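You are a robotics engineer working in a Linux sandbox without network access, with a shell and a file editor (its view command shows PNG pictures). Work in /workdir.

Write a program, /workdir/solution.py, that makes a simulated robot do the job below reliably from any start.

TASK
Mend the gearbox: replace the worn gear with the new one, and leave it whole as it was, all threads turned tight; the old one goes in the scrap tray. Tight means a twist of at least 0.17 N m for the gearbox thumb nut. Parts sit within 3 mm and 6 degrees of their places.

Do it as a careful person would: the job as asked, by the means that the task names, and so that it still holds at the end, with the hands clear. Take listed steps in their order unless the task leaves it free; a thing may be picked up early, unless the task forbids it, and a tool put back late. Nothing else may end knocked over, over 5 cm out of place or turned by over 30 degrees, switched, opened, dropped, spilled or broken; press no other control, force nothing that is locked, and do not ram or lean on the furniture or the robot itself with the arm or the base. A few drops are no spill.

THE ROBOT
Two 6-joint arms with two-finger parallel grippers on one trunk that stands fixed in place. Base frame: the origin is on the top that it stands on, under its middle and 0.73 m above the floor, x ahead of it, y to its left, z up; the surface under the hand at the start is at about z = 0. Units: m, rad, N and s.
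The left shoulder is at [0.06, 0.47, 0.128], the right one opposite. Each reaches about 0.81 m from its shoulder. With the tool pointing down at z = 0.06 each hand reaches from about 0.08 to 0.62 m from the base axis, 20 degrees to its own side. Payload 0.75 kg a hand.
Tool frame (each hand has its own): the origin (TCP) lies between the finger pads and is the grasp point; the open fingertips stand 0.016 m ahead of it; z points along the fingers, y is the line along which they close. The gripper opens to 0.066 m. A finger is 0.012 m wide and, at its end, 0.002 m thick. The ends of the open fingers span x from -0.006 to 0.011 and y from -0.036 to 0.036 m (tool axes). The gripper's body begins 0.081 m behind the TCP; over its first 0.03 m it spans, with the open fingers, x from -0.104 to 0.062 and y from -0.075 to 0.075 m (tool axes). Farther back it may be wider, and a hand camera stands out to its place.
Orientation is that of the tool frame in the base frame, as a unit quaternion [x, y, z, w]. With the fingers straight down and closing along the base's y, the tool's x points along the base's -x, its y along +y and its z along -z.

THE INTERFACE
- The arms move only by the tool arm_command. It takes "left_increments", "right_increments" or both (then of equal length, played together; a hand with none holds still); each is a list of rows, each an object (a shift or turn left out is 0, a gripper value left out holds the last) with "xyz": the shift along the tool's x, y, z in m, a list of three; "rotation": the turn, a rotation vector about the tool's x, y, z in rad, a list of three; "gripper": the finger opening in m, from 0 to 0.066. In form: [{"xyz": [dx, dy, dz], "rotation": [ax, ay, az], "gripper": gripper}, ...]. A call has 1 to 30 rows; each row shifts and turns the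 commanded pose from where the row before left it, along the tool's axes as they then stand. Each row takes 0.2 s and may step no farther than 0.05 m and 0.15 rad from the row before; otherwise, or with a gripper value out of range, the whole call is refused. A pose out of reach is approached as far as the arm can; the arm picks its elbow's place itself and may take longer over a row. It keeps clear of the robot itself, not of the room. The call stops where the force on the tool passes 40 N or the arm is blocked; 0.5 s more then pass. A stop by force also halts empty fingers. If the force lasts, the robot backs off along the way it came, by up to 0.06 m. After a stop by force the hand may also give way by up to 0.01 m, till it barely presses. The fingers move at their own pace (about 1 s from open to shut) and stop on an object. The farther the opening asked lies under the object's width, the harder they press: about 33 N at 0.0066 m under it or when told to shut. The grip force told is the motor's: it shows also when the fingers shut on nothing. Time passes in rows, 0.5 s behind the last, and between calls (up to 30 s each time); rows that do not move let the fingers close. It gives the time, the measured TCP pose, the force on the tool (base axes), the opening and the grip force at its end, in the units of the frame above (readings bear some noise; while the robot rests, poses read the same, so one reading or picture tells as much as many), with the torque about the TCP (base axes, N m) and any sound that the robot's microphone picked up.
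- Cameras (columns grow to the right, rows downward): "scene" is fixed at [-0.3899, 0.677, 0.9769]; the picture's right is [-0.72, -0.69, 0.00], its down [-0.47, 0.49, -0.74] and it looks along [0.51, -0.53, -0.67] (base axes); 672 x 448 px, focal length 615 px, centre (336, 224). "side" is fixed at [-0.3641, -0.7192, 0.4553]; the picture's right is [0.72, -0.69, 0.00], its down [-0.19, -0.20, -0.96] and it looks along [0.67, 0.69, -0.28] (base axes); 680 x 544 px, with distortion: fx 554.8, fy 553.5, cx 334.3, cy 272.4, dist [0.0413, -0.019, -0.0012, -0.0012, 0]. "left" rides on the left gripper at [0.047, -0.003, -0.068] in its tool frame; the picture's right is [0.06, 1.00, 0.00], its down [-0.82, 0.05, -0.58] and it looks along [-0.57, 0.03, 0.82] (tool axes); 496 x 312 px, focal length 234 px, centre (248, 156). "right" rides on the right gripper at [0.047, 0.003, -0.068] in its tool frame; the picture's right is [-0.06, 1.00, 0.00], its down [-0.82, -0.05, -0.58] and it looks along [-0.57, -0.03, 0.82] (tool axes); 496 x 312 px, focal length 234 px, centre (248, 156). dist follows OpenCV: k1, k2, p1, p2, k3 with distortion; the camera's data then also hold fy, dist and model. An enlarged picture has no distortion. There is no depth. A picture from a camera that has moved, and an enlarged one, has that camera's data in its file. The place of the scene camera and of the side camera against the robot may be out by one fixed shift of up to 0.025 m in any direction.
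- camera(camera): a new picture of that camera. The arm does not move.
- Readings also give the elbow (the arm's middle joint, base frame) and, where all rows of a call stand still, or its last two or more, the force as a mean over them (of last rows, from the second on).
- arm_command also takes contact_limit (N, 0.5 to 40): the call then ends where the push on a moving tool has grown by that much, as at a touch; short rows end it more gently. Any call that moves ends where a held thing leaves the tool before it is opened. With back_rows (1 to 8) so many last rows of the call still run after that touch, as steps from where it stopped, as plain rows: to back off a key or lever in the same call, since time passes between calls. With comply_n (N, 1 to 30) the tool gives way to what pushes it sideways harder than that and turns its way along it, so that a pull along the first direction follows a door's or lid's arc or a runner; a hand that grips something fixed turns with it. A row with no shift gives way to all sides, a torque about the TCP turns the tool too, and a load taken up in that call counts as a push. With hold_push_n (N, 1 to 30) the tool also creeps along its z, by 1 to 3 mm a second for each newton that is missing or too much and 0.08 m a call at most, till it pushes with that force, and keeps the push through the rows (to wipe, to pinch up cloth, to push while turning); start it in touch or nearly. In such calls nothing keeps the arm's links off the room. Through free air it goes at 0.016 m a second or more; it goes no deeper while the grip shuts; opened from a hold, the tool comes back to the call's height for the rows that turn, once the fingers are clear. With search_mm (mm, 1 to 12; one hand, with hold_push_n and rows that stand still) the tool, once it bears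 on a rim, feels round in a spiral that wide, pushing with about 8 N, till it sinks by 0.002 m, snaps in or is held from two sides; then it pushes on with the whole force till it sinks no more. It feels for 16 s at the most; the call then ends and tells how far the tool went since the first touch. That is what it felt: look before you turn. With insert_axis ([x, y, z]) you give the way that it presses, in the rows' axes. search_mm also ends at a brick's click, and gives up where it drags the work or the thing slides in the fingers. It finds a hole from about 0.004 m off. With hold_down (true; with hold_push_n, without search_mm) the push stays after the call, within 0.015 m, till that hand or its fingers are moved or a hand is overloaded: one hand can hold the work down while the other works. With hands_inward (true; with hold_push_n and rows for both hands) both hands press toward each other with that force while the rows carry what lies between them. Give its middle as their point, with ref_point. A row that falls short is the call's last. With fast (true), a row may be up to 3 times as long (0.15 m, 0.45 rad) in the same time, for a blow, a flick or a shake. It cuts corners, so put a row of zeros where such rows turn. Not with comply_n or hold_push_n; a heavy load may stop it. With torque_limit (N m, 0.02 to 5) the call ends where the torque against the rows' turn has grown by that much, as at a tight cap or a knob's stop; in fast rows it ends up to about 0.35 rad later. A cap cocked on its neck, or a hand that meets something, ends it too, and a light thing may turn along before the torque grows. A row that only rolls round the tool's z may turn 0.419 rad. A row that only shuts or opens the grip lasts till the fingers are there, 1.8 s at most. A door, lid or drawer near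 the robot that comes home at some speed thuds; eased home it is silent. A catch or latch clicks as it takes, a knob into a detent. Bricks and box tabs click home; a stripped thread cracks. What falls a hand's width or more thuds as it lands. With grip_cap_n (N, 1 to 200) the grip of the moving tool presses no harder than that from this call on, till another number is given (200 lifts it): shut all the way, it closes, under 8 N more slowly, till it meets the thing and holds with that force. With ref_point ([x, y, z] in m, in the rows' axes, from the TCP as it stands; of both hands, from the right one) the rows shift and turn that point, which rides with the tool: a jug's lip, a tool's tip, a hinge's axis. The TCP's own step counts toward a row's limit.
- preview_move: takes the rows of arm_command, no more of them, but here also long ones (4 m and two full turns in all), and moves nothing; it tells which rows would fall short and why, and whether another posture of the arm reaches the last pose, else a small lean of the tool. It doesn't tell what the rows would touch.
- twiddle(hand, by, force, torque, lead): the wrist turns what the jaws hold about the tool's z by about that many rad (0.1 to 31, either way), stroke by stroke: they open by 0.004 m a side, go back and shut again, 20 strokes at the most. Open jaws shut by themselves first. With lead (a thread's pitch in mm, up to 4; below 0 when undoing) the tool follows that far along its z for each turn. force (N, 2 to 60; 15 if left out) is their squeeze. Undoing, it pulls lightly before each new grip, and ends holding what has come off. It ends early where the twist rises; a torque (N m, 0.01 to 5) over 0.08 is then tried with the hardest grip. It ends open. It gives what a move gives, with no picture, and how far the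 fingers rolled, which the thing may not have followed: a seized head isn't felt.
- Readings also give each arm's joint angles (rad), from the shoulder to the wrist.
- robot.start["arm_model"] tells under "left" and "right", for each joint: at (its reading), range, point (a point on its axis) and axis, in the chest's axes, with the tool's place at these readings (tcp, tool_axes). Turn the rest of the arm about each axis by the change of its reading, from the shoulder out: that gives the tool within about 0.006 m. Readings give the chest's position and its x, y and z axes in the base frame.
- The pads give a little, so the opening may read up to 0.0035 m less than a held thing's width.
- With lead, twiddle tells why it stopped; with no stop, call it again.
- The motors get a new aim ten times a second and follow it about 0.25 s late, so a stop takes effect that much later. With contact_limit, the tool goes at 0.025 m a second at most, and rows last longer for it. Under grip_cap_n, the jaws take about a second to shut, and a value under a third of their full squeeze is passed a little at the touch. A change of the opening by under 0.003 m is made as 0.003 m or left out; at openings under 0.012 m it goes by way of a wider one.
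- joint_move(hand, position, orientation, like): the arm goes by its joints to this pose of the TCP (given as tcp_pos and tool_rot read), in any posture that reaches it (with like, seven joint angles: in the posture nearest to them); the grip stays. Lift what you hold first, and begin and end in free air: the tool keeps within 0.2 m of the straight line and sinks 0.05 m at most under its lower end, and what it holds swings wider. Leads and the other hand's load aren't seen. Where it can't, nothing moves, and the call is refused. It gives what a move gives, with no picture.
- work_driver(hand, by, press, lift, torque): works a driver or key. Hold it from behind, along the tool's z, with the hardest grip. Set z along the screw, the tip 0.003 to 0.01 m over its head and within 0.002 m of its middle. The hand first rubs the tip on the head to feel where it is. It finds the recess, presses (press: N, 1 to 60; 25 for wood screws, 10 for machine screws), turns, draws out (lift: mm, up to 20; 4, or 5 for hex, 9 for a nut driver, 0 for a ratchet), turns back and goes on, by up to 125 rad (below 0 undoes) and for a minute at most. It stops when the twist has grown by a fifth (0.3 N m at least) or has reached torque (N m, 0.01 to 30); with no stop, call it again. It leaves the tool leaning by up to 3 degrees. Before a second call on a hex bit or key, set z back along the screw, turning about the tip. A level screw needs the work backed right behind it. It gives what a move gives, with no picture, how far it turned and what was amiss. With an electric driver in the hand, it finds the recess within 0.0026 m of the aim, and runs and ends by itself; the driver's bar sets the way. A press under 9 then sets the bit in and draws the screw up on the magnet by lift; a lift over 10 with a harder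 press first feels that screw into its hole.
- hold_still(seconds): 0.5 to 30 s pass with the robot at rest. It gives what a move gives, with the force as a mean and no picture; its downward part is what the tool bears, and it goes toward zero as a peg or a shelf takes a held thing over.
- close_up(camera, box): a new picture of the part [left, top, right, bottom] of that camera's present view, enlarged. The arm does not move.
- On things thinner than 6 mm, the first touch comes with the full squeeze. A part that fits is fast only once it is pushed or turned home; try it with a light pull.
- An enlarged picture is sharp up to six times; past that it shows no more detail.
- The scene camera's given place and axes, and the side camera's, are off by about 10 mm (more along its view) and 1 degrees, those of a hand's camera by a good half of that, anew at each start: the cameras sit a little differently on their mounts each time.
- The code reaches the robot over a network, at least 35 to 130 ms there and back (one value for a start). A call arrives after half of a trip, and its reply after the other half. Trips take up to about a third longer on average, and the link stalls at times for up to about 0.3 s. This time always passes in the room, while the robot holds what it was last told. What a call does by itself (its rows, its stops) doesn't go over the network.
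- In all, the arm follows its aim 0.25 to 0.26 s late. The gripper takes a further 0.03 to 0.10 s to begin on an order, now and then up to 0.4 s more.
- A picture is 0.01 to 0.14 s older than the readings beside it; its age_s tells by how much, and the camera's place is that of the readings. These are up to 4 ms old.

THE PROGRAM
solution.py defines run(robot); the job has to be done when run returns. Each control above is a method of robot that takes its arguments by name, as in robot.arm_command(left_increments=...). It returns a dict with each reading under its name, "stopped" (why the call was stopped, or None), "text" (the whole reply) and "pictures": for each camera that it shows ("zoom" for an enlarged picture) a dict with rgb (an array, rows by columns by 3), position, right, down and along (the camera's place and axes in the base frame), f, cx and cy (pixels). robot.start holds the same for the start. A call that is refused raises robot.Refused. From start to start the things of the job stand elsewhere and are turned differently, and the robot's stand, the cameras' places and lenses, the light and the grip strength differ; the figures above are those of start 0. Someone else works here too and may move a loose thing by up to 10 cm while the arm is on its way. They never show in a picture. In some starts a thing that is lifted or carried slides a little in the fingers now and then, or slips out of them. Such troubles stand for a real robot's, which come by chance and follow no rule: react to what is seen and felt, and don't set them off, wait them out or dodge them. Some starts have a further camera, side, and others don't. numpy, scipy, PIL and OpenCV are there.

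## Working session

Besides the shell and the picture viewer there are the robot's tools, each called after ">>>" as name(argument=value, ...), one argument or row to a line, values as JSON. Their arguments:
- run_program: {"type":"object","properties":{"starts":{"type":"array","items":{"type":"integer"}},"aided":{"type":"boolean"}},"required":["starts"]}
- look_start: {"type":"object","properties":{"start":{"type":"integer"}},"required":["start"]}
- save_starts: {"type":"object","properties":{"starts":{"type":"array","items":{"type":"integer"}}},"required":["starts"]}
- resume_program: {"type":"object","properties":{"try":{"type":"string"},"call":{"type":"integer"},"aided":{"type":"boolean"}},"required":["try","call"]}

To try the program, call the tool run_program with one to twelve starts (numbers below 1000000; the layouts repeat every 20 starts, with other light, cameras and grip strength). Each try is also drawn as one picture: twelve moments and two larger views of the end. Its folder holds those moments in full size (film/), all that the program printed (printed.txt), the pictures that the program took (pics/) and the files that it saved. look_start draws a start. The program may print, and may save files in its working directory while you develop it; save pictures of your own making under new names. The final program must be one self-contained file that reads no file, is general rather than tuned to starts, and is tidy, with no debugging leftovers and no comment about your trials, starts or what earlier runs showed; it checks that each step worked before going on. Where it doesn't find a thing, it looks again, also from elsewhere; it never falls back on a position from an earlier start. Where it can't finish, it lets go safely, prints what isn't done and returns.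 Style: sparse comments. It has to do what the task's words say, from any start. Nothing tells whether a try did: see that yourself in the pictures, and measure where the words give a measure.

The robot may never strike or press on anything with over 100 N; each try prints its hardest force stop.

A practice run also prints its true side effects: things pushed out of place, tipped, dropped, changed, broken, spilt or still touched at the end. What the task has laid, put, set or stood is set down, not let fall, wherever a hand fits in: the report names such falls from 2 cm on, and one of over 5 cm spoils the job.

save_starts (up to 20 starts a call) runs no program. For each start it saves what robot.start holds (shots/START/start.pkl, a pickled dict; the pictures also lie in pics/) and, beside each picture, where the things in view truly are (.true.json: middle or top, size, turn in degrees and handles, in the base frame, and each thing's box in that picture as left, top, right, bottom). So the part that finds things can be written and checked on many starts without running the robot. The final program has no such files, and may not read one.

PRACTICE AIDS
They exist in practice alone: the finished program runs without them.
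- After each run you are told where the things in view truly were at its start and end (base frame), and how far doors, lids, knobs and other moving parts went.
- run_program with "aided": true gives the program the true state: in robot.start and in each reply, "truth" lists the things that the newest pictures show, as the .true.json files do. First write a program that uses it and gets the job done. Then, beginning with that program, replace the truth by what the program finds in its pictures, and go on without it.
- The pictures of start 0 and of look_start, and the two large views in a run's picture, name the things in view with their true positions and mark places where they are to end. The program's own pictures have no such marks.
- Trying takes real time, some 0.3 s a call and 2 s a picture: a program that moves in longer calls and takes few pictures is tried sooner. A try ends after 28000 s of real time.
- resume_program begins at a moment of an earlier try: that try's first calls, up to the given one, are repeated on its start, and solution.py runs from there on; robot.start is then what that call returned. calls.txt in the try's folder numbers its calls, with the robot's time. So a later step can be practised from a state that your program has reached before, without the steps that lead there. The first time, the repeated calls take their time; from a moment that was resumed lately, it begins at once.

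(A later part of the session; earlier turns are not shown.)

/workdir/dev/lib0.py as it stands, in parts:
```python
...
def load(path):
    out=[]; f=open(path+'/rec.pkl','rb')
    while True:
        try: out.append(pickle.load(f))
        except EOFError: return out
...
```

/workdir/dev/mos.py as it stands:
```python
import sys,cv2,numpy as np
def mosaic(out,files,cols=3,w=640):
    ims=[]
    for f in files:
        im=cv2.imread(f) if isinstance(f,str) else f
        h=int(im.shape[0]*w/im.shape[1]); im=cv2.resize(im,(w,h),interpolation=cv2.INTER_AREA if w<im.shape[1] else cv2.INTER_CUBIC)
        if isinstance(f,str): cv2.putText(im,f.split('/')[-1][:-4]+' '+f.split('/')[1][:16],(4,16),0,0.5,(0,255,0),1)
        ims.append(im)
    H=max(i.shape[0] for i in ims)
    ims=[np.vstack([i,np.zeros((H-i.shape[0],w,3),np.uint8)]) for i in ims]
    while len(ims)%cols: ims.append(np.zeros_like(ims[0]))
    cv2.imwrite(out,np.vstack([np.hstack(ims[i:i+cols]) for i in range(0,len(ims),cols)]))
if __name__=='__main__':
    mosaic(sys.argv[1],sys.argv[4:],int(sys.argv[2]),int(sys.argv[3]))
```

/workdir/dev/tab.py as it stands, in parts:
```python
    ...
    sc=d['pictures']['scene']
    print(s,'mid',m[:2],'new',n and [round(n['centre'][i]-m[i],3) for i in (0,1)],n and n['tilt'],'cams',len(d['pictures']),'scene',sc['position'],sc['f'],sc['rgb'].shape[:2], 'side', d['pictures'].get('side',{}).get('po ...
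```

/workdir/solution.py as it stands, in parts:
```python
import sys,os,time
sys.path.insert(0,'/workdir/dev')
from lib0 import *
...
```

View /workdir/view/a.png

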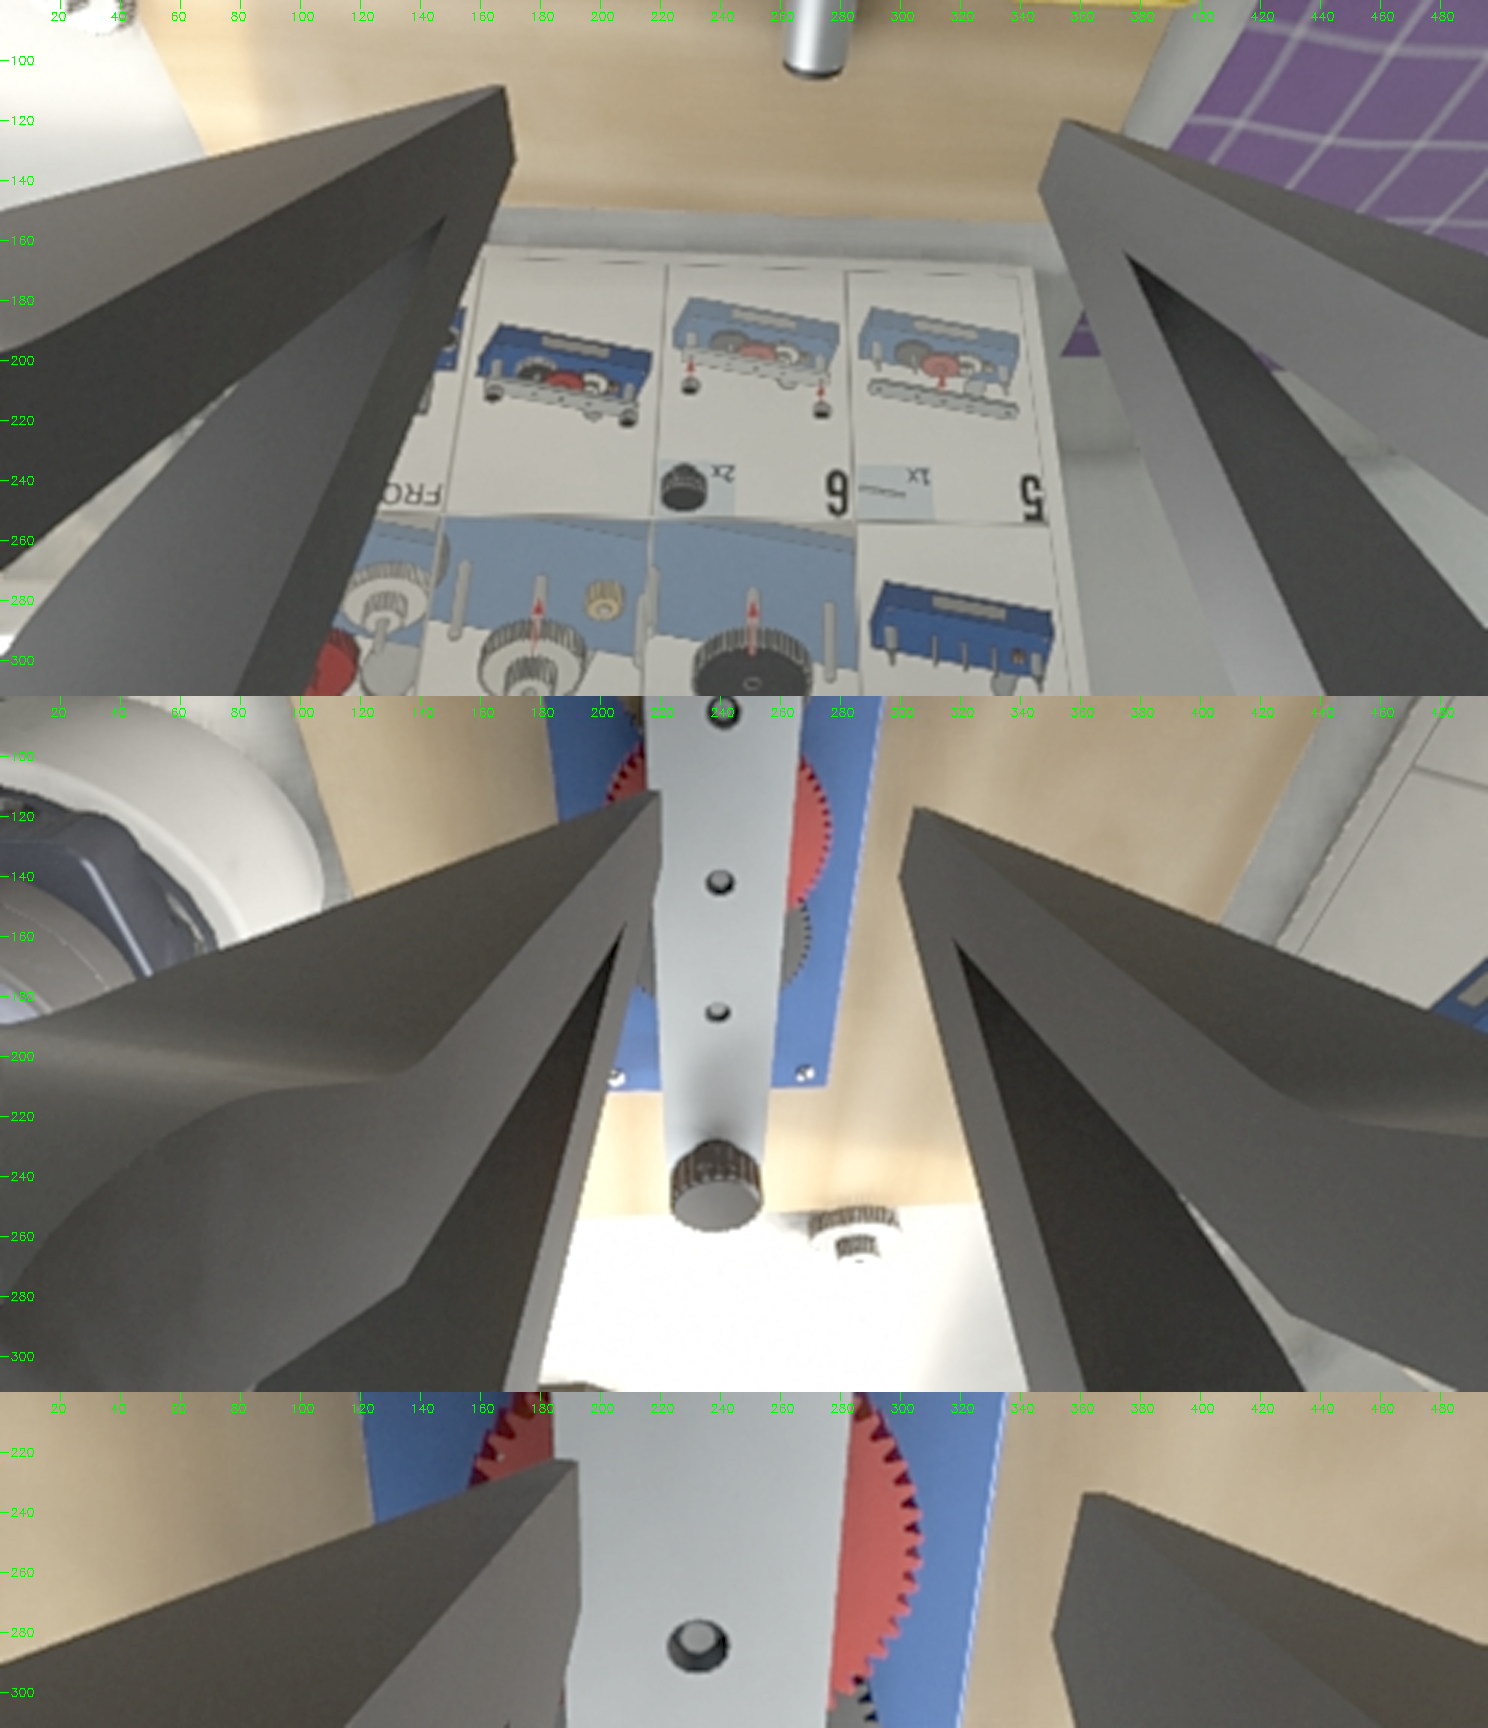

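```bash
cd /workdir; cat > dev/vis.py <<'E'
import numpy as np
import cv2
from scipy.spatial.transform import Rotation

MM = 1e-3
DEG = np.pi / 180


def pose(p=(0, 0, 0), R=None):
    T = np.eye(4)
    T[:3, 3] = p
    if R is not None:
        T[:3, :3] = R
    return T


def turn(v):
    return Rotation.from_rotvec(v).as_matrix()


def inv(T):
    return pose(-T[:3, :3].T @ T[:3, 3], T[:3, :3].T)


def apply(T, P):
    return np.asarray(P) @ T[:3, :3].T + T[:3, 3]


def step(x):
    return pose(x[:3], turn(x[3:]))


def gap(A, B):
    """The step that leads from pose A to pose B, in A's axes."""
    D = inv(A) @ B
    return np.r_[D[:3, 3], Rotation.from_matrix(D[:3, :3]).as_rotvec()]


def spread(*sigma):
    """Covariance from mm (three) and degrees (three)."""
    return np.diag((np.array(sigma, float) * ([MM] * 3 + [DEG] * 3)) ** 2)


def moved(cov, T):
    """A step's covariance, told in the frame that stands at T in the old one."""
    R, p = T[:3, :3].T, T[:3, 3]
    A = np.block([[R, R @ np.cross(p, np.eye(3))], [np.zeros((3, 3)), R]])
    return A @ cov @ A.T


def strokes(a, b, pitch):
    """Points and directions along the segments a-b."""
    a, b = np.atleast_2d(a), np.atleast_2d(b)
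    length = np.linalg.norm(b - a, axis=1)
    n = np.maximum(1, np.round(length / pitch)).astype(int)
    i = np.repeat(np.arange(len(a)), n)
    t = (np.arange(len(i)) - np.repeat(np.cumsum(n) - n, n) + 0.5) / n[i]
    return np.c_[a[i] + t[:, None] * (b - a)[i], (b - a)[i] / length[i, None]]


def level(xy, z):
    return np.c_[xy, np.full(len(xy), z)]


def circle(r, n, at=(0, 0)):
    a = np.arange(n) * 2 * np.pi / n
    return np.c_[np.cos(a), np.sin(a)] * r + at


class Prism:
    """An upright convex solid. With pitch None it only hides things."""

    def __init__(self, outline, z0, z1, pitch=2 * MM, foot=True):
        self.xy, self.z0, self.z1 = np.array(outline, float), z0, z1
        self.pitch, self.foot = pitch, foot
        side = np.roll(self.xy, -1, 0) - self.xy
        self.normal = np.c_[side[:, 1], -side[:, 0]] / np.linalg.norm(side, axis=1)[:, None]
        self.offset = (self.normal * self.xy).sum(1)

    def edges(self, eye):
        if self.pitch is None:
            return np.zeros((0, 6))
        a, b = self.xy, np.roll(self.xy, -1, 0)
        front = self.normal @ eye[:2] > self.offset
        sharp = (self.normal * np.roll(self.normal, 1, 0)).sum(1) < 0.5
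        up = (front != np.roll(front, 1)) | (front & sharp)
        out = [strokes(level(a, self.z1), level(b, self.z1), self.pitch),
               strokes(level(a[up], self.z0), level(a[up], self.z1), self.pitch)]
        if self.foot:
            out.append(strokes(level(a[front], self.z0), level(b[front], self.z0), self.pitch))
        return np.vstack(out)

    def hides(self, P, eye, margin):
        d = eye - P
        N = np.vstack([level(self.normal, 0), [0, 0, 1], [0, 0, -1]])
        room = np.r_[self.offset, self.z1, -self.z0] + margin - P @ N.T
        rate = d @ N.T
        t = room / np.where(np.abs(rate) < 1e-9, 1e-9, rate)
        enter = np.where(rate < 0, t, 0).max(1)
        return np.maximum(enter, 0.004) < np.where(rate > -1e-9, t, 1).min(1)


class Ring:
    """A level circle drawn on a surface."""

    def __init__(self, r, z, at=(0, 0), n=20):
        xy = circle(r / np.cos(np.pi / n), n, at)
        self.samples = strokes(level(xy, z), level(np.roll(xy, -1, 0), z), 1.0)

    def edges(self, eye):
        return self.samples

    def hides(self, P, eye, margin):
        return np.zeros(len(P), bool)


def outline(solids, eye):
    """The edge samples of a thing that can be seen from eye."""
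    parts = [s.edges(eye) for s in solids]
    E = np.vstack(parts)
    owner = np.repeat(np.arange(len(solids)), [len(p) for p in parts])
    seen = np.ones(len(E), bool)
    for i, s in enumerate(solids):
        seen &= ~(s.hides(E[:, :3], eye, -0.1 * MM) & (owner != i))
    return E[seen]


class View:
    """One picture. cover(P) tells which points (camera frame) other things hide."""

    def __init__(self, picture):
        self.rgb = picture["rgb"]
        self.f = picture["f"]
        self.centre = np.array([picture["cx"], picture["cy"]]) - 0.5
        self.told = pose(picture["position"], Rotation.from_matrix(
            np.array([picture["right"], picture["down"], picture["along"]]).T).as_matrix())
        self.size = np.array(self.rgb.shape[1::-1])
        self.img = cv2.GaussianBlur(self.rgb.astype(np.float32), (0, 0), 0.7)
        gx = cv2.Sobel(self.img, cv2.CV_32F, 1, 0) / 8
        gy = cv2.Sobel(self.img, cv2.CV_32F, 0, 1) / 8
        xx, yy, xy = (gx * gx).sum(2), (gy * gy).sum(2), (gx * gy).sum(2)
        self.grain = max(float(np.sqrt(np.percentile(xx + yy, 40))), 0.5)
        self.floor = 2 * self.grain + 0.04 * cv2.blur(self.img.mean(2), (7, 7))
        self.field = np.dstack([xx - yy, 2 * xy]) / (xx + yy + 4 * self.floor ** 2)[..., None]
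        self.blurred = {}

    def project(self, P):
        return P[..., :2] / np.maximum(P[..., 2:], 1e-3) * self.f + self.centre

    def rays(self, uv):
        uv = np.asarray(uv, float)
        return np.concatenate([(uv - self.centre) / self.f, np.ones(uv.shape[:-1] + (1,))], -1)

    def inside(self, uv, border=2):
        return ((uv > border) & (uv < self.size - 1 - border)).all(-1)

    def sample(self, image, uv):
        flat = uv.reshape(-1, uv.shape[-2], 2).astype(np.float32)
        out = cv2.remap(image, flat, None, cv2.INTER_LINEAR, borderMode=cv2.BORDER_REPLICATE)
        return out.reshape(uv.shape[:-1] + image.shape[2:])

    def draw(self, X, E):
        """Pixel, unit normal and the normal shift per pose step of each edge sample."""
        P, T = apply(X, E[:, :3]), E[:, 3:6] @ X[:3, :3].T
        z = np.maximum(P[:, 2:], 1e-3)
        t = T[:, :2] - P[:, :2] / z * T[:, 2:]
        n = np.c_[-t[:, 1], t[:, 0]] / np.maximum(np.linalg.norm(t, axis=1), 1e-9)[:, None]
        g = np.c_[n, -(n * P[:, :2] / z).sum(1)] * self.f / z @ X[:3, :3]
        return self.project(P), n, np.c_[g, np.cross(E[:, :3], g)]

    def agreement(self, uv, n, blur):
        if blur not in self.blurred:
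            self.blurred[blur] = cv2.GaussianBlur(self.field, (0, 0), blur) * np.float32(np.hypot(1, blur / 1.5))
        F = self.sample(self.blurred[blur], uv)
        return (F[..., 0] * (n[:, 0] ** 2 - n[:, 1] ** 2) + F[..., 1] * 2 * n[:, 0] * n[:, 1]) * self.inside(uv, 0)

    def candidates(self, uv, n, reach):
        """Offsets along the normals at which edges lie, and how sure each one is."""
        s = np.arange(-reach - 2, reach + 3)
        line = uv[:, None] + s[None, :, None] * n[:, None]
        t = np.c_[n[:, 1], -n[:, 0]][:, None]
        profile = sum(self.sample(self.img, line + k * t) for k in (-1, 0, 1)) / 3
        g = np.linalg.norm(profile[:, 2:] - profile[:, :-2], axis=2) / 2
        a, b, c = g[:, :-2], g[:, 1:-1], g[:, 2:]
        peak = (b >= a) & (b > c) & self.inside(line[:, 2:-2])
        where = s[2:-2] + np.clip(0.5 * (a - c) / np.minimum(a - 2 * b + c, -1e-6), -0.5, 0.5)
        sure = b ** 2 / (b ** 2 + self.sample(self.floor, line[:, 2:-2]) ** 2 * 2)
        aligned = np.clip(self.agreement(line[:, 2:-2].swapaxes(0, 1), n, 0.7).T * 2, 0, 1)
        return where, peak * sure * aligned


def visible(view, X, shape, cover):
    E = shape(inv(X)[:3, 3])
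    P = apply(X, E[:, :3])
    keep = (P[:, 2] > 0.02) & view.inside(view.project(P))
    if cover is not None:
        keep[keep] = ~cover(P[keep])
    return E[keep]


def search(view, X, shape, cov, cover=None, keep=4):
    """Likely poses near X, found by drawing ever narrower random guesses."""
    rng = np.random.default_rng(0)
    E = visible(view, X, shape, cover)
    if len(E) < 10:
        return [X]
    E = E[::max(1, len(E) // 250)]
    uv, n, J = view.draw(X, E)
    root = np.linalg.cholesky(cov)
    width = np.sqrt(((J @ root) ** 2).sum(1).mean())
    pool = rng.normal(size=(4000, 6)) * 1.2
    for k in range(5):
        blur = float(np.clip(np.round(width / 3 / 1.7 ** k), 1, 8))
        x = pool @ root.T
        P = np.einsum("kij,nj->kni", turn(x[:, 3:]), E[:, :3]) + x[:, None, :3]
        score = view.agreement(view.project(apply(X, P)), n, blur).mean(1) - 0.004 * (pool ** 2).sum(1)
        best = pool[np.argsort(-score)[:40]]
        pool = np.vstack([best, np.repeat(best, 30, 0) + rng.normal(size=(1200, 6)) * 0.3 / 1.5 ** k])
    found = []
    for b in best:
        if all(np.abs(J @ root @ (b - o)).mean() > 1 for o in found):
            found.append(b)
    return [X @ step(root @ b) for b in found[:keep]]


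class Fit:
    def __init__(self, X, cov, hits, count):
        self.X, self.cov, self.hits, self.share = X, cov, hits, hits / max(count, 1)


def refine(sights, X, prior, cov, widths=(3, 2, 1.2, 0.8)):
    """Fits a thing's pose in the camera frame to the edges of (view, shape, cover) triples."""
    weight = np.linalg.inv(cov)
    for width in widths:
        Js, Ds, Ws = [], [], []
        for view, shape, cover in sights:
            E = visible(view, X, shape, cover)
            if len(E):
                uv, n, J = view.draw(X, E)
                where, sure = view.candidates(uv, n, int(2.5 * width) + 1)
                Js.append(J), Ds.append(where), Ws.append(sure)
        if not Js:
            return Fit(prior, cov, 0, 0)
        J, D, W = np.vstack(Js), np.vstack(Ds), np.vstack(Ws)
        x, off = np.zeros(6), gap(X, prior)
        trust = 0.5 / width ** 2
        for _ in range(6):
            p = W * np.exp(-0.5 * ((D - (J @ x)[:, None]) / width) ** 2)
            p /= p.sum(1, keepdims=True) + 0.2
            H = trust * (J * p.sum(1)[:, None]).T @ J + weight
            x = np.linalg.solve(H, trust * J.T @ (p * D).sum(1) + weight @ off)
        X = X @ step(x)
    hits = (W * np.exp(-0.5 * ((D - (J @ x)[:, None]) / 0.7) ** 2)).max(1).sum()
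    return Fit(X, np.linalg.inv(H), hits, len(J))


def locate(sights, prior, cov):
    view, shape, cover = sights[0]
    weight = np.linalg.inv(cov)
    fits = [refine(sights, X, prior, cov) for X in [prior] + search(view, prior, shape, cov, cover)]
    return max(fits, key=lambda f: f.hits - gap(prior, f.X) @ weight @ gap(prior, f.X))
E
cat > dev/dv.py <<'E'
import sys; sys.path.insert(0,'/workdir/dev')
from lib0 import *
from mos import mosaic
import cv2
def overlay(view,items,s=2,gamma=0.7,label=''):
    im=cv2.resize(view.rgb[:,:,::-1],None,fx=s,fy=s,interpolation=cv2.INTER_CUBIC)
    im=(255*(im/255.)**gamma).astype(np.uint8)
    cols=[(0,255,0),(255,0,255),(0,255,255),(255,255,0),(0,0,255)]
    for k,(X,E) in enumerate(items):
        if len(E)==0: continue
        P=E[:,:3]@X[:3,:3].T+X[:3,3]
        for u in (view.project(P)+0.5)*s-0.5:
            if abs(u).max()<1e4: cv2.circle(im,tuple(np.round(u*8).astype(int)),6,cols[k%5],-1,cv2.LINE_AA,3)
    cv2.putText(im,label,(4,im.shape[0]-8),0,0.6,(0,255,255),2)
    return im
E
cat > dev/fing.py <<'E'
from dv import *
from vis import *
from scipy.optimize import least_squares
def tool(r,h): return pose(r[h+'_tcp_pos'],Rot.from_quat(r[h+'_tool_rot']).as_matrix())
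data=[]
for s in range(20):
    d=pickle.load(open(f'/workdir/shots/{s}/start.pkl','rb'))
    for h in ('left','right'):
        v=View(d['pictures'][h]); data.append([f'{s}{h}',[(v,d[h+'_width'])],inv(v.told)@tool(d,h)])
import json
def pic(p):
    j=json.load(open(p+'.json')); j['rgb']=cv2.imread(p+'.png')[:,:,::-1].copy(); return View(j)
P='/workdir/runs/003_start4/pics/'
data[8][1]+=[(pic(P+'005_left'),0.066),(pic(P+'051_left'),0.0299),(pic(P+'052_zoom'),0.0299),(pic(P+'054_left'),0.0)]
for h in (0,1):
    M=[inv(d[2]) for d in data[h::2]]; print(np.mean([m[:3,3] for m in M],0),np.std([m[:3,3] for m in M],0)); print(np.mean([m[:3,:3] for m in M],0).T)
F=np.array([[0.016,0.022,-0.028],[0.006,0.002,0.016],[0.006,0,0.016],[-0.006,0,0.016],[-0.016,0,-0.024]])
def shape_of(F,w,n=(30,2,10,30)):
    def shape(eye):
        out=[]
        for sg in (-1,1):
            Q=(F+[0,w/2,0])*[1,sg,1]
            for i in range(4):
                t=(np.arange(n[i])+.5)/n[i]; d=Q[i+1]-Q[i]
                out.append(np.c_[Q[i]+t[:,None]*d,np.tile(d/np.linalg.norm(d),(n[i],1))])
        return np.vstack(out)
    return shape
# first guess from hand-picked corners
X0=data[8][2]; v=data[8][1][1][0]
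pts={0.066:[[(0,150.5),(166,108.5),(168,109),(172,133),(100,290)],[(496,166),(357,119.5),(354.5,119.5),(346,142),(412,312)]],0.0299:[[(0,189),(216.5,111),(220,111.5),(220.5,136),(179,312)],[(496,193),(308,116.5),(304.5,116.5),(299.5,140),(343,312)]]}
def res(x):
    X=X0@step(x[:6]); G=F.copy(); G[0,:2]=x[6:8]; G[4,0]=x[8]; G[1,1]=x[9]; r=[x[:3]/0.005,x[3:6]/0.01]
    for w,pp in pts.items():
        for sg,p in zip((-1,1),pp):
            uv=v.project(apply(X,(G+[0,w/2,0])*[1,sg,1]))+.5; p=np.array(p)
            r.append((uv[1:4]-p[1:4]).ravel())
            for a,b in ((0,1),(4,3)):
                d=uv[a]-uv[b]; d/=np.linalg.norm(d); e=p[a]-uv[b]; r.append([0.3*(d[0]*e[1]-d[1]*e[0])])
    return np.concatenate(r)
s=least_squares(res,np.r_[np.zeros(6),F[0,:2],F[4,0],F[1,1]],loss='soft_l1'); print(s.x,np.round(s.fun,1))
F[0,:2]=s.x[6:8]; F[4,0]=s.x[8]; F[1,1]=s.x[9]
cov=spread(6,6,6,.8,.8,.8)
Xs=[locate([(v,shape_of(F,w),None) for v,w in d[1]],d[2],cov).X for d in data]
for it in range(4):
    obs=[]
    for k,d in enumerate(data):
        f=refine([(v,shape_of(F,w),None) for v,w in d[1]],Xs[k],d[2],cov); Xs[k]=f.X
        if f.share<0.35: print('skip',d[0],f.share); continue
        for v,w in d[1]:
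            E=shape_of(F,w)(None); uv,n,J=v.draw(f.X,E); D,W=v.candidates(uv,n,3); W=W*np.exp(-.5*(D/1.5)**2); i=W.argmax(1); a=np.arange(len(E))
            ok=(W[a,i]>0.3)&v.inside(uv,4); obs.append((k,v,w,ok,uv+D[a,i][:,None]*n))
    def mk(x):
        G=F.copy(); G[0,:2]=x[0:2]; G[1,1]=x[2]; G[1:3,0]=x[3]; G[3,0]=x[4]; G[4,:2]=x[5:7]; G[2:4,1]=x[7]; G[1:4,2]=x[8]; return G
    def res(x):
        G=mk(x); r=[]; XX=[Xs[k]@step(x[9+6*k:15+6*k]) for k in range(len(data))]
        for k,v,w,ok,q in obs:
            uv,n,_=v.draw(XX[k],shape_of(G,w)(None)); r.append(((uv-q)*n).sum(1)[ok]/0.4)
        for k,d in enumerate(data): r.append(gap(inv(d[2]),inv(XX[k]))/np.array([.005]*3+[.01]*3)*0.7)
        return np.concatenate(r)
    x0=np.r_[F[0,:2],F[1,1],F[1,0],F[3,0],F[4,:2],F[2,1],F[1,2],np.zeros(6*len(data))]
    from scipy.sparse import lil_matrix
    S=lil_matrix((len(res(x0)),len(x0))); S[:,:9]=1; i=0
    for k,v,w,ok,q in obs: S[i:i+ok.sum(),9+6*k:15+6*k]=1; i+=ok.sum()
    for k in range(len(data)): S[i:i+6,9+6*k:15+6*k]=1; i+=6
    from scipy.optimize._numdiff import approx_derivative
    s=least_squares(res,x0,jac=lambda x:approx_derivative(res,x,sparsity=S,abs_step=1e-6).toarray(),loss='soft_l1',x_scale=1e-3,max_nfev=12)
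    F=mk(s.x); Xs=[Xs[k]@step(s.x[9+6*k:15+6*k]) for k in range(len(data))]
    print(np.round(F*1e3,2).tolist(),np.median(np.abs(s.fun))*.4)
g=np.array([gap(inv(d[2]),inv(X)) for d,X in zip(data,Xs)])/([MM]*3+[DEG]*3)
print('mount err (camera axes) mean',g.mean(0),'std',g.std(0)); print(np.round(g[:12],1)); print(np.abs(g).max(0))
mosaic('/workdir/view/a.png',[overlay(v,[(Xs[8],shape_of(F,w)(None))]) for v,w in data[8][1][1:]]+[overlay(data[k][1][0][0],[(Xs[k],shape_of(F,.066)(None))]) for k in (5,18)],2,900)
E
cd dev; time python3 fing.py
```

```text
[ 0.0467 -0.0028 -0.0684] [0.0009 0.001  0.0004]
[[ 0.0598  0.9982 -0.0003]
 [-0.8168  0.0488 -0.5748]
 [-0.5738  0.0346  0.8183]]
[ 0.0471  0.0029 -0.0688] [0.0003 0.0002 0.0002]
[[-0.0602  0.9982 -0.0001]
 [-0.8168 -0.0493 -0.5748]
 [-0.5737 -0.0345  0.8183]]
[ 0.0049  0.0038 -0.0086 -0.013   0.0059 -0.0028  0.0146  0.022  -0.0085  0.001 ] [ 1.   0.8 -1.7 -1.3  0.6 -0.3 -0.6 -0.7  0.4 -1.   0.9  4.4 -0.3  0.4  0.6 -0.4  0.2 -0.6 -1.4  5.   0.1  4.2  0.5 -0.2 -0.  -0.5 -0.1  4.  -0.1  2.7 -0.7 -0.4 -0.1 -0.5 -1.3  4.4 -0.4 -0.8]
[[18.32, 19.51, -28.0], [9.61, 1.27, 14.69], [9.61, -0.14, 14.69], [-0.63, -0.14, 14.69], [-8.48, 0.87, -24.0]] 0.1267101071304639
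[[18.86, 17.91, -28.0], [9.68, 1.41, 14.45], [9.68, -0.12, 14.45], [-0.29, -0.12, 14.45], [-11.78, 2.48, -24.0]] 0.08631288940180723
[[18.87, 17.8, -28.0], [9.6, 1.44, 14.47], [9.6, -0.09, 14.47], [-0.36, -0.09, 14.47], [-12.0, 2.58, -24.0]] 0.0789069605446055
[[18.87, 17.78, -28.0], [9.58, 1.46, 14.49], [9.58, -0.08, 14.49], [-0.37, -0.08, 14.49], [-12.19, 2.68, -24.0]] 0.07701467750010312
mount err (camera axes) mean [-0.1168 -0.0443  0.0277 -0.108  -0.0655  0.0353] std [3.3068 3.8017 7.7749 0.4334 0.4271 0.3767]
[[  1.6   0.9  14.4  -0.4   0.2  -0.5]
 [  0.2   3.8   1.6   0.2  -0.4   0.2]
 [ -4.1   4.9   5.   -0.5   0.   -0.4]
 [  4.8   4.1  16.   -0.3   0.8   0.5]
 [ -0.5  -4.1  -4.9   0.4  -1.    0.7]
 [ -4.3   1.  -15.    0.4  -0.5   0.6]
 [  3.6   1.4  -1.6  -0.1   0.6   0.7]
 [  3.2   3.   -4.9  -0.3  -0.1   0.3]
 [ -3.7  -2.9   6.3   0.3  -0.3  -0.3]
 [ -5.3   5.7  -1.8  -0.4  -0.    0.6]
 [  2.    4.3   4.   -0.6   0.3   0.1]
 [ -2.3  -1.8  -2.7   0.2  -0.8   0.2]]
[ 7.0673  7.8385 18.2325  1.3017  0.964   0.8503]
real	0m37.555s
user	0m43.725s
sys	0m1.410s
```

View /workdir/view/a.png

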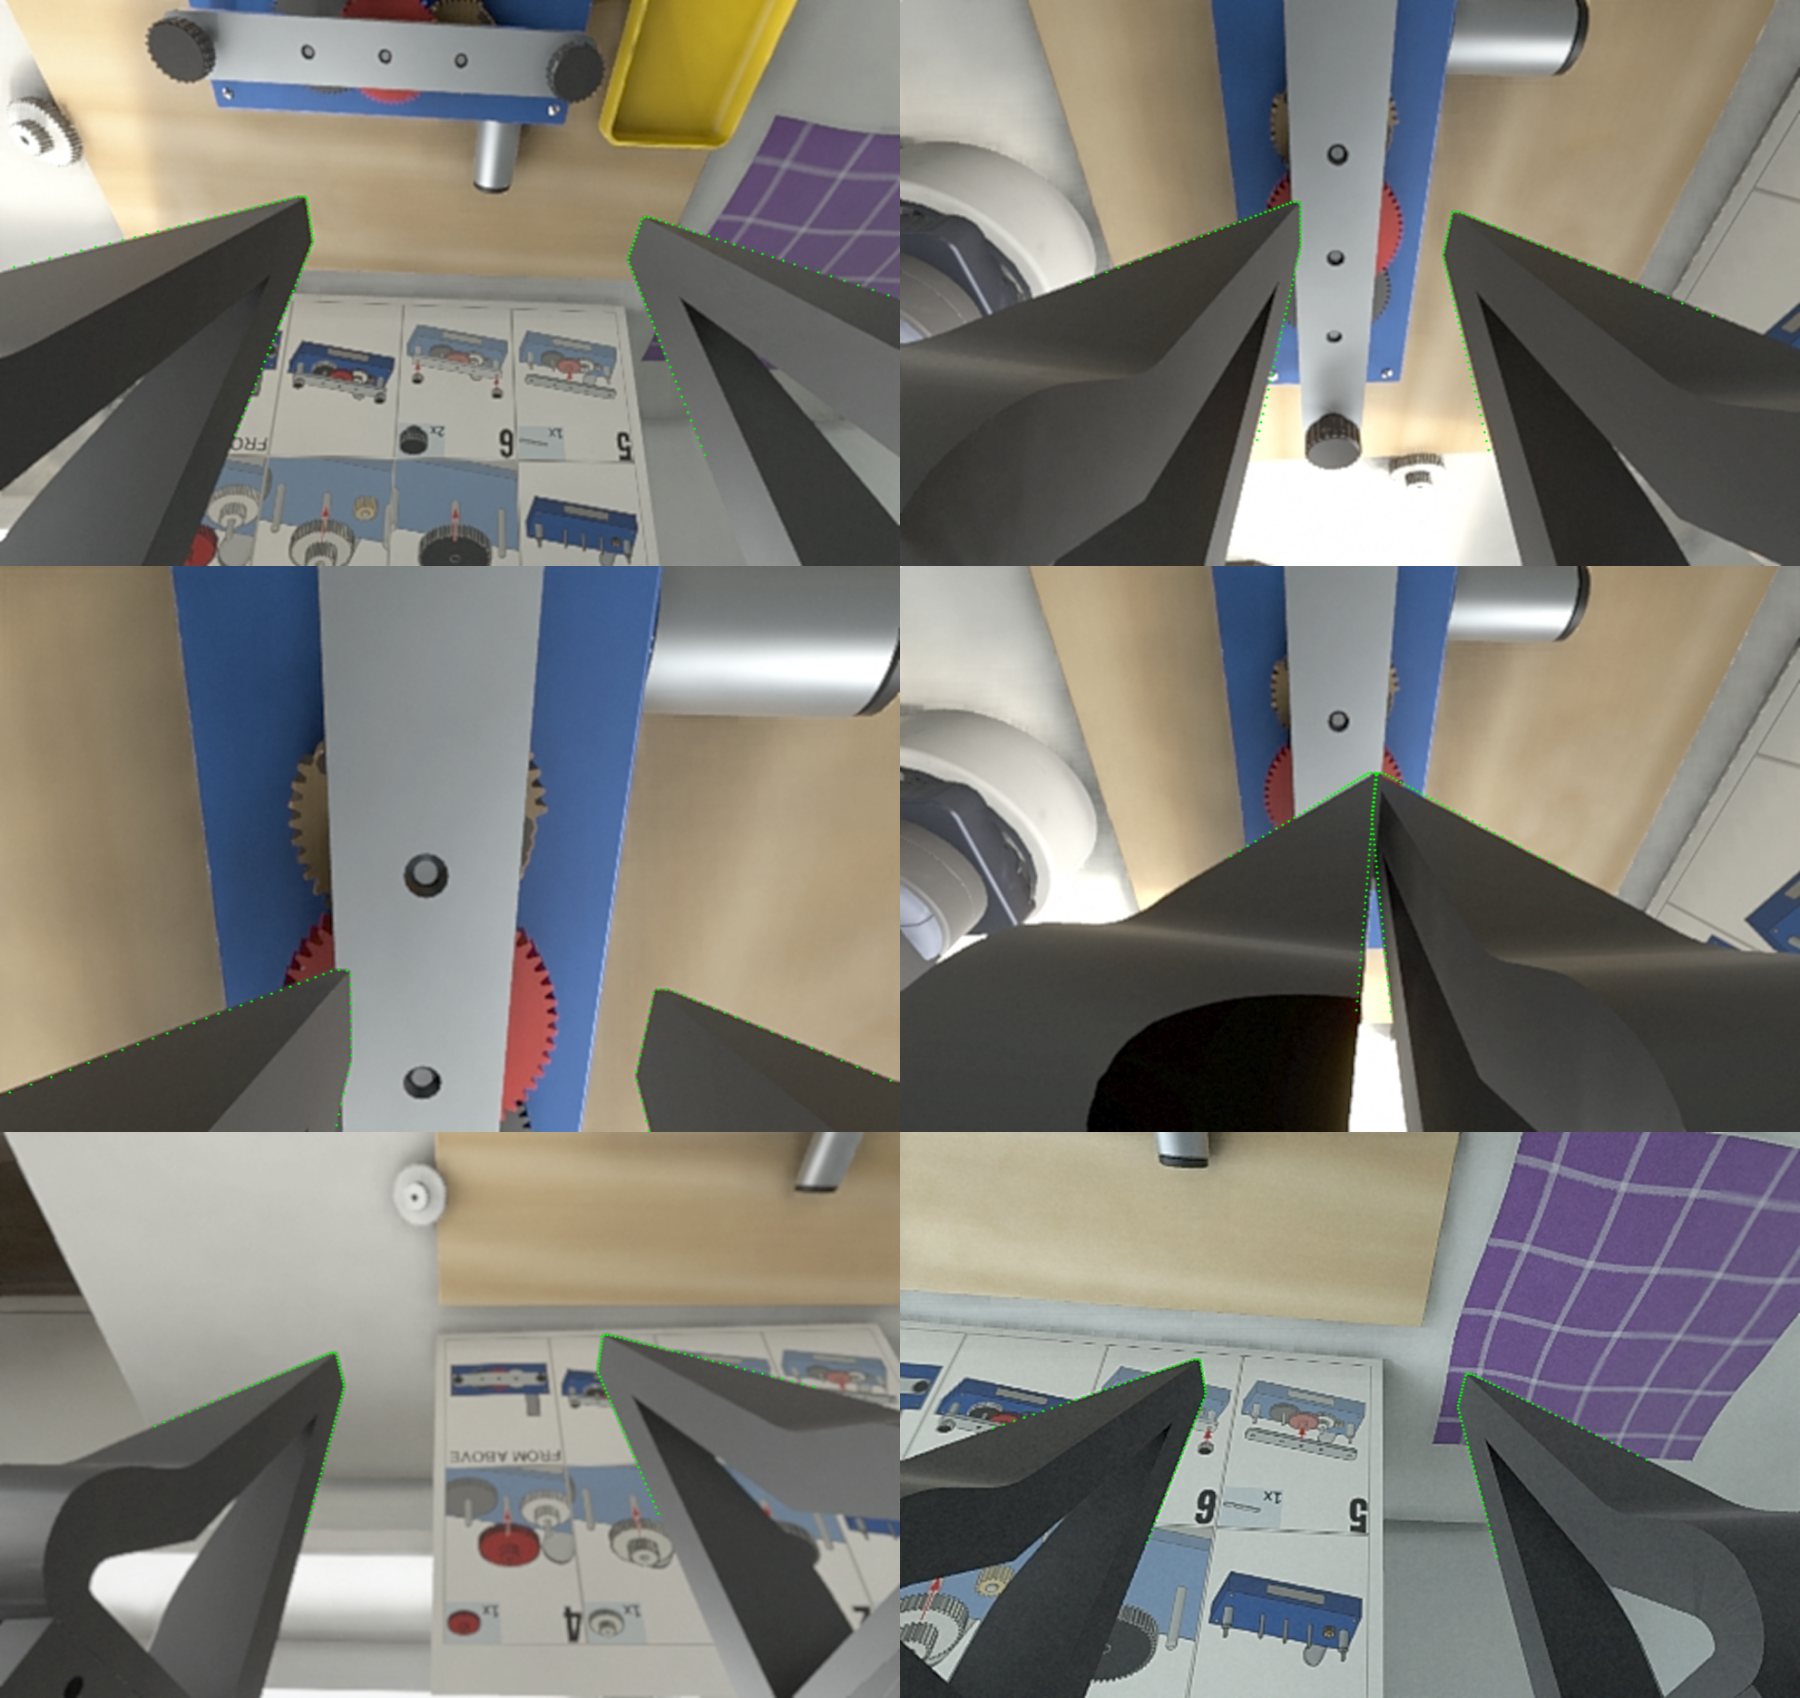

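```bash
cd /workdir; cat >> dev/vis.py <<'E'


FINGER = np.array([[18.87, 17.78, -28], [9.58, 1.46, 14.49], [9.58, -0.08, 14.49],
                   [-0.37, -0.08, 14.49], [-12.19, 2.68, -24]]) * MM


def finger_lines(width):
    return [(FINGER + [0, width / 2, 0]) * [1, side, 1] for side in (-1, 1)]


def finger_shape(width):
    E = np.vstack([strokes(F[:-1], F[1:], 1.2 * MM) for F in finger_lines(width)])
    return lambda eye: E


def finger_cover(tool_in_camera, width):
    """Tells which points of the camera frame lie behind a finger or just beside it."""
    scale, half = 200, 260
    mask = np.zeros((2 * half, 2 * half), np.uint8)
    for side, F in zip((-1, 1), finger_lines(width)):
        P = apply(tool_in_camera, F)
        uv = P[:, :2] / P[:, 2:]
        far = uv[4] + 3 * (uv[4] - uv[3])
        shoulder = uv[0] + 0.3 * (uv[0] - uv[1])
        polygon = np.vstack([uv, far, far + [3 * side, 0], shoulder + [3 * side, 0], shoulder])
        cv2.fillPoly(mask, [np.round(polygon * scale + half).astype(np.int32)], 1)
    mask[half + int(0.62 * scale):] = 1
    mask = cv2.dilate(mask, np.ones((5, 5), np.uint8))

    def cover(P):
        ij = np.clip(np.round(P[:, :2] / P[:, 2:] * scale + half), 0, 2 * half - 1).astype(int)
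        return mask[ij[:, 1], ij[:, 0]] > 0
    return cover


def rounded(hx, hy, r, n=4):
    a = np.linspace(0, np.pi / 2, n)
    return np.vstack([np.c_[np.cos(a + k * np.pi / 2), np.sin(a + k * np.pi / 2)] * r + np.array(s) * [hx - r, hy - r]
                      for k, s in enumerate([(1, 1), (-1, 1), (-1, -1), (1, -1)])])


def oblong(x0, x1, y0, y1):
    return [(x0, y0), (x1, y0), (x1, y1), (x0, y1)]


class Placed:
    """Solids that stand at a pose of their own."""

    def __init__(self, T, solids):
        self.T, self.back, self.solids = T, inv(T), solids

    def edges(self, eye):
        E = outline(self.solids, apply(self.back, eye))
        return np.c_[apply(self.T, E[:, :3]), E[:, 3:] @ self.T[:3, :3].T]

    def hides(self, P, eye, margin):
        P, eye = apply(self.back, P), apply(self.back, eye)
        return np.any([s.hides(P, eye, margin) for s in self.solids], 0)
E
cat > dev/gb.py <<'E'
from dv import *
from vis import *
import json
def tool(r,h): return pose(r[h+'_tcp_pos'],Rot.from_quat(r[h+'_tool_rot']).as_matrix())
def pic(p):
    j=json.load(open(p+'.json')); j['rgb']=cv2.imread(p+'.png')[:,:,::-1].copy(); return View(j)
par=dict(hx=36,hy=104,top=42.5,sx=29,sy=97,sr=3,sz=43.5,bx=14,by=100,br=8,b0=73,b1=81,hr=3,nr=11.6,n1=98,n0=88,my=68,mz=27,mr=12,m1=90,x0=-115,x1=185,y1=225,post=7,neck=7)
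def model(p):
    p={k:v*MM for k,v in p.items()}
    S=[Prism(oblong(-p['hx'],p['hx'],-p['hy'],p['hy']),0.009,p['top'],3*MM,foot=False),Prism(rounded(p['bx'],p['by'],p['br']),p['b0'],p['b1'],3*MM)]
    S+=[Prism(oblong(p['x0'],p['x1'],-p['y1'],p['y1']),0,0.009,10*MM,foot=False)]
    S+=[Ring(p['hr'],p['b1'],(0,y),12) for y in (-.036,0,.036)]
    S+=[Ring(p['sr'],p['sz'],(a*p['sx'],b*p['sy']),8) for a in (-1,1) for b in (-1,1)]
    for y in (-.088,.088):
        S+=[Prism(circle(p['nr'],32,(0,y)),p['n0'],p['n1']),Prism(circle(p['post'],32,(0,y)),p['top'],p['b0']),Prism(circle(p['neck'],32,(0,y)),p['b1'],p['n0'])]
    S+=[Placed(pose((0,p['my'],p['mz']),turn([0,np.pi/2,0])),[Prism(circle(p['mr'],32),p['hx'],p['m1'],3*MM,foot=False)])]
    S+=[Prism(circle(r,16,(0,y)),z0,z1,None) for r,y,z0,z1 in [(.026,0,.053,.062),(.026,-.036,.043,.052),(.022,.036,.043,.052)]]
    S+=[Prism(oblong(-.055,.055,.135,.221),.009,.031,None)]
    return lambda eye: outline(S,eye)
if __name__=='__main__':
    C=load('/workdir/runs/004_start4'); G=pose((0.175,0.035,0))
    shots=[]; r0=None
    for n,k,r,t in C:
        if n=='arm_command': r0=r
        if n=='camera': shots.append(dict(v=[View(r['pictures']['left'])],r=r0,tag=t))
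        if n=='close_up': shots[-1]['v'].append(View(r['pictures']['zoom']))
    v=shots[0]['v'][0]; X0=inv(v.told)@tool(shots[0]['r'],'left')
    fm=locate([(v,finger_shape(s['r']['left_width']),None) for s in shots[:9] for v in s['v']],X0,moved(spread(4,4,9,.5,.5,.5),X0)); M=fm.X
    print(gap(inv(X0),inv(M)),fm.share)
    for s in shots:
        s['cover']=finger_cover(M,s['r']['left_width']); s['X0']=M@inv(tool(s['r'],'left'))@G
        s['cov']=moved(spread(7,7,7,3,3,3),inv(tool(s['r'],'left'))@G)
    for st,g in ((4,(0.175,0.035,0)),(7,(0.175,-0.115,0))):
        for a in (1,9):
            vs=[pic(f'/workdir/runs/002_start{st}/pics/{i:03d}_zoom') for i in (a,a+1)]
            X=inv(vs[0].told)@pose(g); shots.append(dict(v=vs,cover=None,X0=X,cov=moved(spread(10,10,15,.8,.8,.8),X),r=None))
    sh=model(par)
    for s in shots:
        f=locate([(v,sh,s['cover']) for v in s['v']],s['X0'],s['cov']); s['X']=f.X; s['f']=f
    print([round(s['f'].share,2) for s in shots])
    use=shots[:8]+shots[-4:]
    keys=[k for k in par if k not in ('b1',)]; par0=dict(par)
    for it in range(10):
        wd=[4,4,3,3,2,2,1.2,1,.8,.8][it]
        n=len(keys); H=np.zeros((n+6*len(use),)*2); b=np.zeros(len(H)); sh=model(par); shs=[model({**par,k:par[k]+1e-4}) for k in keys]
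        for i,k in enumerate(keys): H[i,i]+=1/4; b[i]+=(par0[k]-par[k])/4
        for j,s in enumerate(use):
            eye=inv(s['X'])[:3,3]; E0=sh(eye); Es=[x(eye) for x in shs]; sl=slice(n+6*j,n+6*j+6)
            W0=np.linalg.inv(s['cov']); H[sl,sl]+=W0; b[sl]+=W0@gap(s['X'],s['X0'])
            for v in s['v']:
                P=apply(s['X'],E0[:,:3]); ok=(P[:,2]>.02)&v.inside(v.project(P))
                if s['cover']: ok&=~s['cover'](P)
                w=wd*max(1,v.f/3000)
                uv,nn,J=v.draw(s['X'],E0[ok]); D,W=v.candidates(uv,nn,int(2.5*w)+1); p=W*np.exp(-.5*(D/w)**2); p/=p.sum(1,keepdims=True)+.2
                A=np.zeros((ok.sum(),len(H))); A[:,sl]=J
                for i,E in enumerate(Es):
                    if len(E)==len(E0): A[:,i]=np.clip((J[:,:3]*(E[ok,:3]-E0[ok,:3])).sum(1)/1e-4,-30,30)
                H+=(A*p.sum(1)[:,None]).T@A/w**2; b+=A.T@(p*D).sum(1)/w**2
        x=np.linalg.solve(H,b)
        for i,k in enumerate(keys): par[k]+=x[i]
        for j,s in enumerate(use): s['X']=s['X']@step(x[n+6*j:n+6*j+6])
    sd=np.sqrt(np.diag(np.linalg.inv(H))); print({k:(round(float(par[k]),2),round(float(sd[i]),2)) for i,k in enumerate(keys)})
    sh=model(par)
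    for s in shots:
        f=locate([(v,sh,s['cover']) for v in s['v']],s['X'],s['cov']); s['X']=f.X; s['f']=f
        if s['r']:
            Tt=G@inv(f.X)@M; Tr=tool(s['r'],'left')
            print(round(f.share,2),s['tag'] and s['tag'][0],'true-read mm',np.round((Tt[:3,3]-Tr[:3,3])*1e3,2),'deg',np.round(np.degrees(Rot.from_matrix(Tt[:3,:3]@Tr[:3,:3].T).as_rotvec()),2),np.round(Tr[:3,3],4))
    mosaic('/workdir/view/a.png',[overlay(s['v'][k],[(s['X'],visible(s['v'][k],s['X'],sh,s['cover']))]) for s,k in [(shots[0],0),(shots[3],0),(shots[3],1),(shots[8],0),(shots[-4],0),(shots[-1],0)]],2,900)
E
cd dev; time python3 gb.py
```

```text
[-0.004  -0.0034  0.0062  0.0011 -0.0026 -0.0043] 0.8596587370339545
[np.float64(0.5), np.float64(0.48), np.float64(0.42), np.float64(0.4), np.float64(0.52), np.float64(0.46), np.float64(0.51), np.float64(0.52), np.float64(0.53), np.float64(0.51), np.float64(0.53), np.float64(0.53), np.float64(0.52), np.float64(0.55), np.float64(0.55), np.float64(0.5), np.float64(0.51), np.float64(0.56), np.float64(0.55), np.float64(0.53), np.float64(0.54), np.float64(0.5), np.float64(0.55), np.float64(0.49), np.float64(0.54), np.float64(0.57), np.float64(0.54), np.float64(0.54), np.float64(0.54), np.float64(0.54), np.float64(0.53), np.float64(0.49), np.float64(0.3), np.float64(0.38), np.float64(0.43)]
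{'hx': (39.38, 0.02), 'hy': (103.28, 0.03), 'top': (43.35, 0.04), 'sx': (30.83, 0.05), 'sy': (94.98, 0.05), 'sr': (2.57, 0.03), 'sz': (44.84, 0.06), 'bx': (14.08, 0.01), 'by': (99.87, 0.05), 'br': (8.23, 0.12), 'b0': (73.01, 0.03), 'hr': (3.29, 0.01), 'nr': (12.11, 0.01), 'n1': (97.34, 0.03), 'n0': (87.01, 0.04), 'my': (68.33, 0.04), 'mz': (29.69, 0.14), 'mr': (11.04, 0.03), 'm1': (94.96, 0.17), 'x0': (-113.66, 0.09), 'x1': (205.56, 0.18), 'y1': (224.49, 0.19), 'post': (6.84, 0.02), 'neck': (6.82, 0.04)}
0.62 None true-read mm [ 4.28 -3.12 -1.94] deg [ 0.8  -2.98 -1.1 ] [0.1762 0.0668 0.1972]
0.61 None true-read mm [ 3.86 -3.61 -2.21] deg [ 1.03 -2.99 -1.64] [0.1952 0.0649 0.1424]
0.56 None true-read mm [ 4.04 -3.63 -2.97] deg [ 0.59 -3.19 -1.82] [0.1779 0.0926 0.1395]
0.6 None true-read mm [ 3.55 -4.34 -2.7 ] deg [ 0.85 -3.18 -1.71] [0.1758 0.1208 0.1514]
0.78 None true-read mm [ 2.32 -4.6  -2.55] deg [ 0.55 -3.33 -1.71] [0.1773 0.0383 0.1272]
0.76 None true-read mm [ 1.51 -4.63 -2.75] deg [ 0.49 -3.46 -1.34] [ 0.1771 -0.0127  0.1264]
0.64 None true-read mm [ 3.25 -4.19 -2.68] deg [ 0.6  -3.23 -2.02] [0.1758 0.0707 0.1182]
0.71 0 true-read mm [ 2.84 -4.49 -2.45] deg [ 0.62 -3.22 -1.94] [0.168  0.0702 0.1227]
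0.7 0 true-read mm [ 2.75 -4.19 -2.63] deg [ 0.58 -3.02 -1.75] [0.1754 0.0717 0.124 ]
0.65 0 true-read mm [ 2.75 -4.2  -2.97] deg [ 0.62 -2.96 -1.81] [0.1832 0.0744 0.125 ]
0.66 0 true-read mm [ 2.76 -4.36 -2.79] deg [ 0.54 -3.06 -1.72] [0.1771 0.0727 0.126 ]
0.69 1 true-read mm [ 2.9  -4.33 -2.44] deg [ 0.64 -3.18 -1.77] [0.1766 0.0715 0.1229]
0.65 1 true-read mm [ 2.72 -4.36 -2.95] deg [ 0.51 -3.03 -1.84] [0.1771 0.0723 0.1237]
0.69 1 true-read mm [ 2.69 -4.36 -2.63] deg [ 0.56 -3.04 -1.8 ] [0.1768 0.0718 0.1342]
0.68 1 true-read mm [ 3.03 -4.3  -2.54] deg [ 0.51 -3.04 -1.68] [0.1757 0.0713 0.1341]
0.66 2 true-read mm [ 3.   -4.37 -2.78] deg [ 0.58 -3.   -1.84] [0.1749 0.0768 0.1282]
0.64 2 true-read mm [ 2.96 -4.18 -2.8 ] deg [ 0.45 -2.98 -1.8 ] [0.175  0.0748 0.1304]
0.7 2 true-read mm [ 2.77 -4.59 -2.61] deg [ 0.6  -3.11 -1.73] [0.1779 0.0678 0.1379]
0.7 2 true-read mm [ 2.66 -4.23 -2.76] deg [ 0.53 -3.18 -1.79] [0.1765 0.0692 0.1348]
0.71 3 true-read mm [ 2.82 -4.05 -2.93] deg [ 0.76 -3.16 -1.74] [0.1702 0.0689 0.1337]
0.69 3 true-read mm [ 2.76 -4.44 -2.75] deg [ 0.55 -3.06 -1.84] [0.1758 0.0711 0.1329]
0.67 3 true-read mm [ 2.8  -4.52 -2.15] deg [ 0.54 -3.15 -1.78] [0.1834 0.073  0.133 ]
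0.69 3 true-read mm [ 3.   -4.33 -2.51] deg [ 0.6  -3.17 -1.72] [0.1766 0.0715 0.1323]
0.65 4 true-read mm [ 3.07 -4.29 -3.  ] deg [ 0.53 -3.05 -1.85] [0.1746 0.0786 0.1323]
0.68 4 true-read mm [ 2.94 -4.01 -2.64] deg [ 0.5  -3.12 -1.75] [0.176  0.0718 0.132 ]
0.7 4 true-read mm [ 2.52 -4.69 -2.6 ] deg [ 0.58 -3.13 -1.84] [0.1784 0.0644 0.132 ]
0.68 4 true-read mm [ 2.8  -4.48 -2.66] deg [ 0.58 -3.17 -1.75] [0.1772 0.0694 0.1316]
0.66 5 true-read mm [ 2.79 -4.3  -2.67] deg [ 0.6  -3.21 -1.7 ] [0.1765 0.0711 0.1315]
0.67 5 true-read mm [ 2.94 -4.39 -2.71] deg [ 0.46 -3.11 -1.69] [0.1763 0.0719 0.1314]
0.68 5 true-read mm [ 2.68 -4.26 -2.65] deg [ 0.59 -3.07 -1.86] [0.1764 0.0713 0.1309]
0.67 5 true-read mm [ 2.75 -4.2  -2.68] deg [ 0.56 -3.07 -1.74] [0.1763 0.0714 0.1308]
real	1m18.924s
user	1m29.095s
sys	0m3.635s
```

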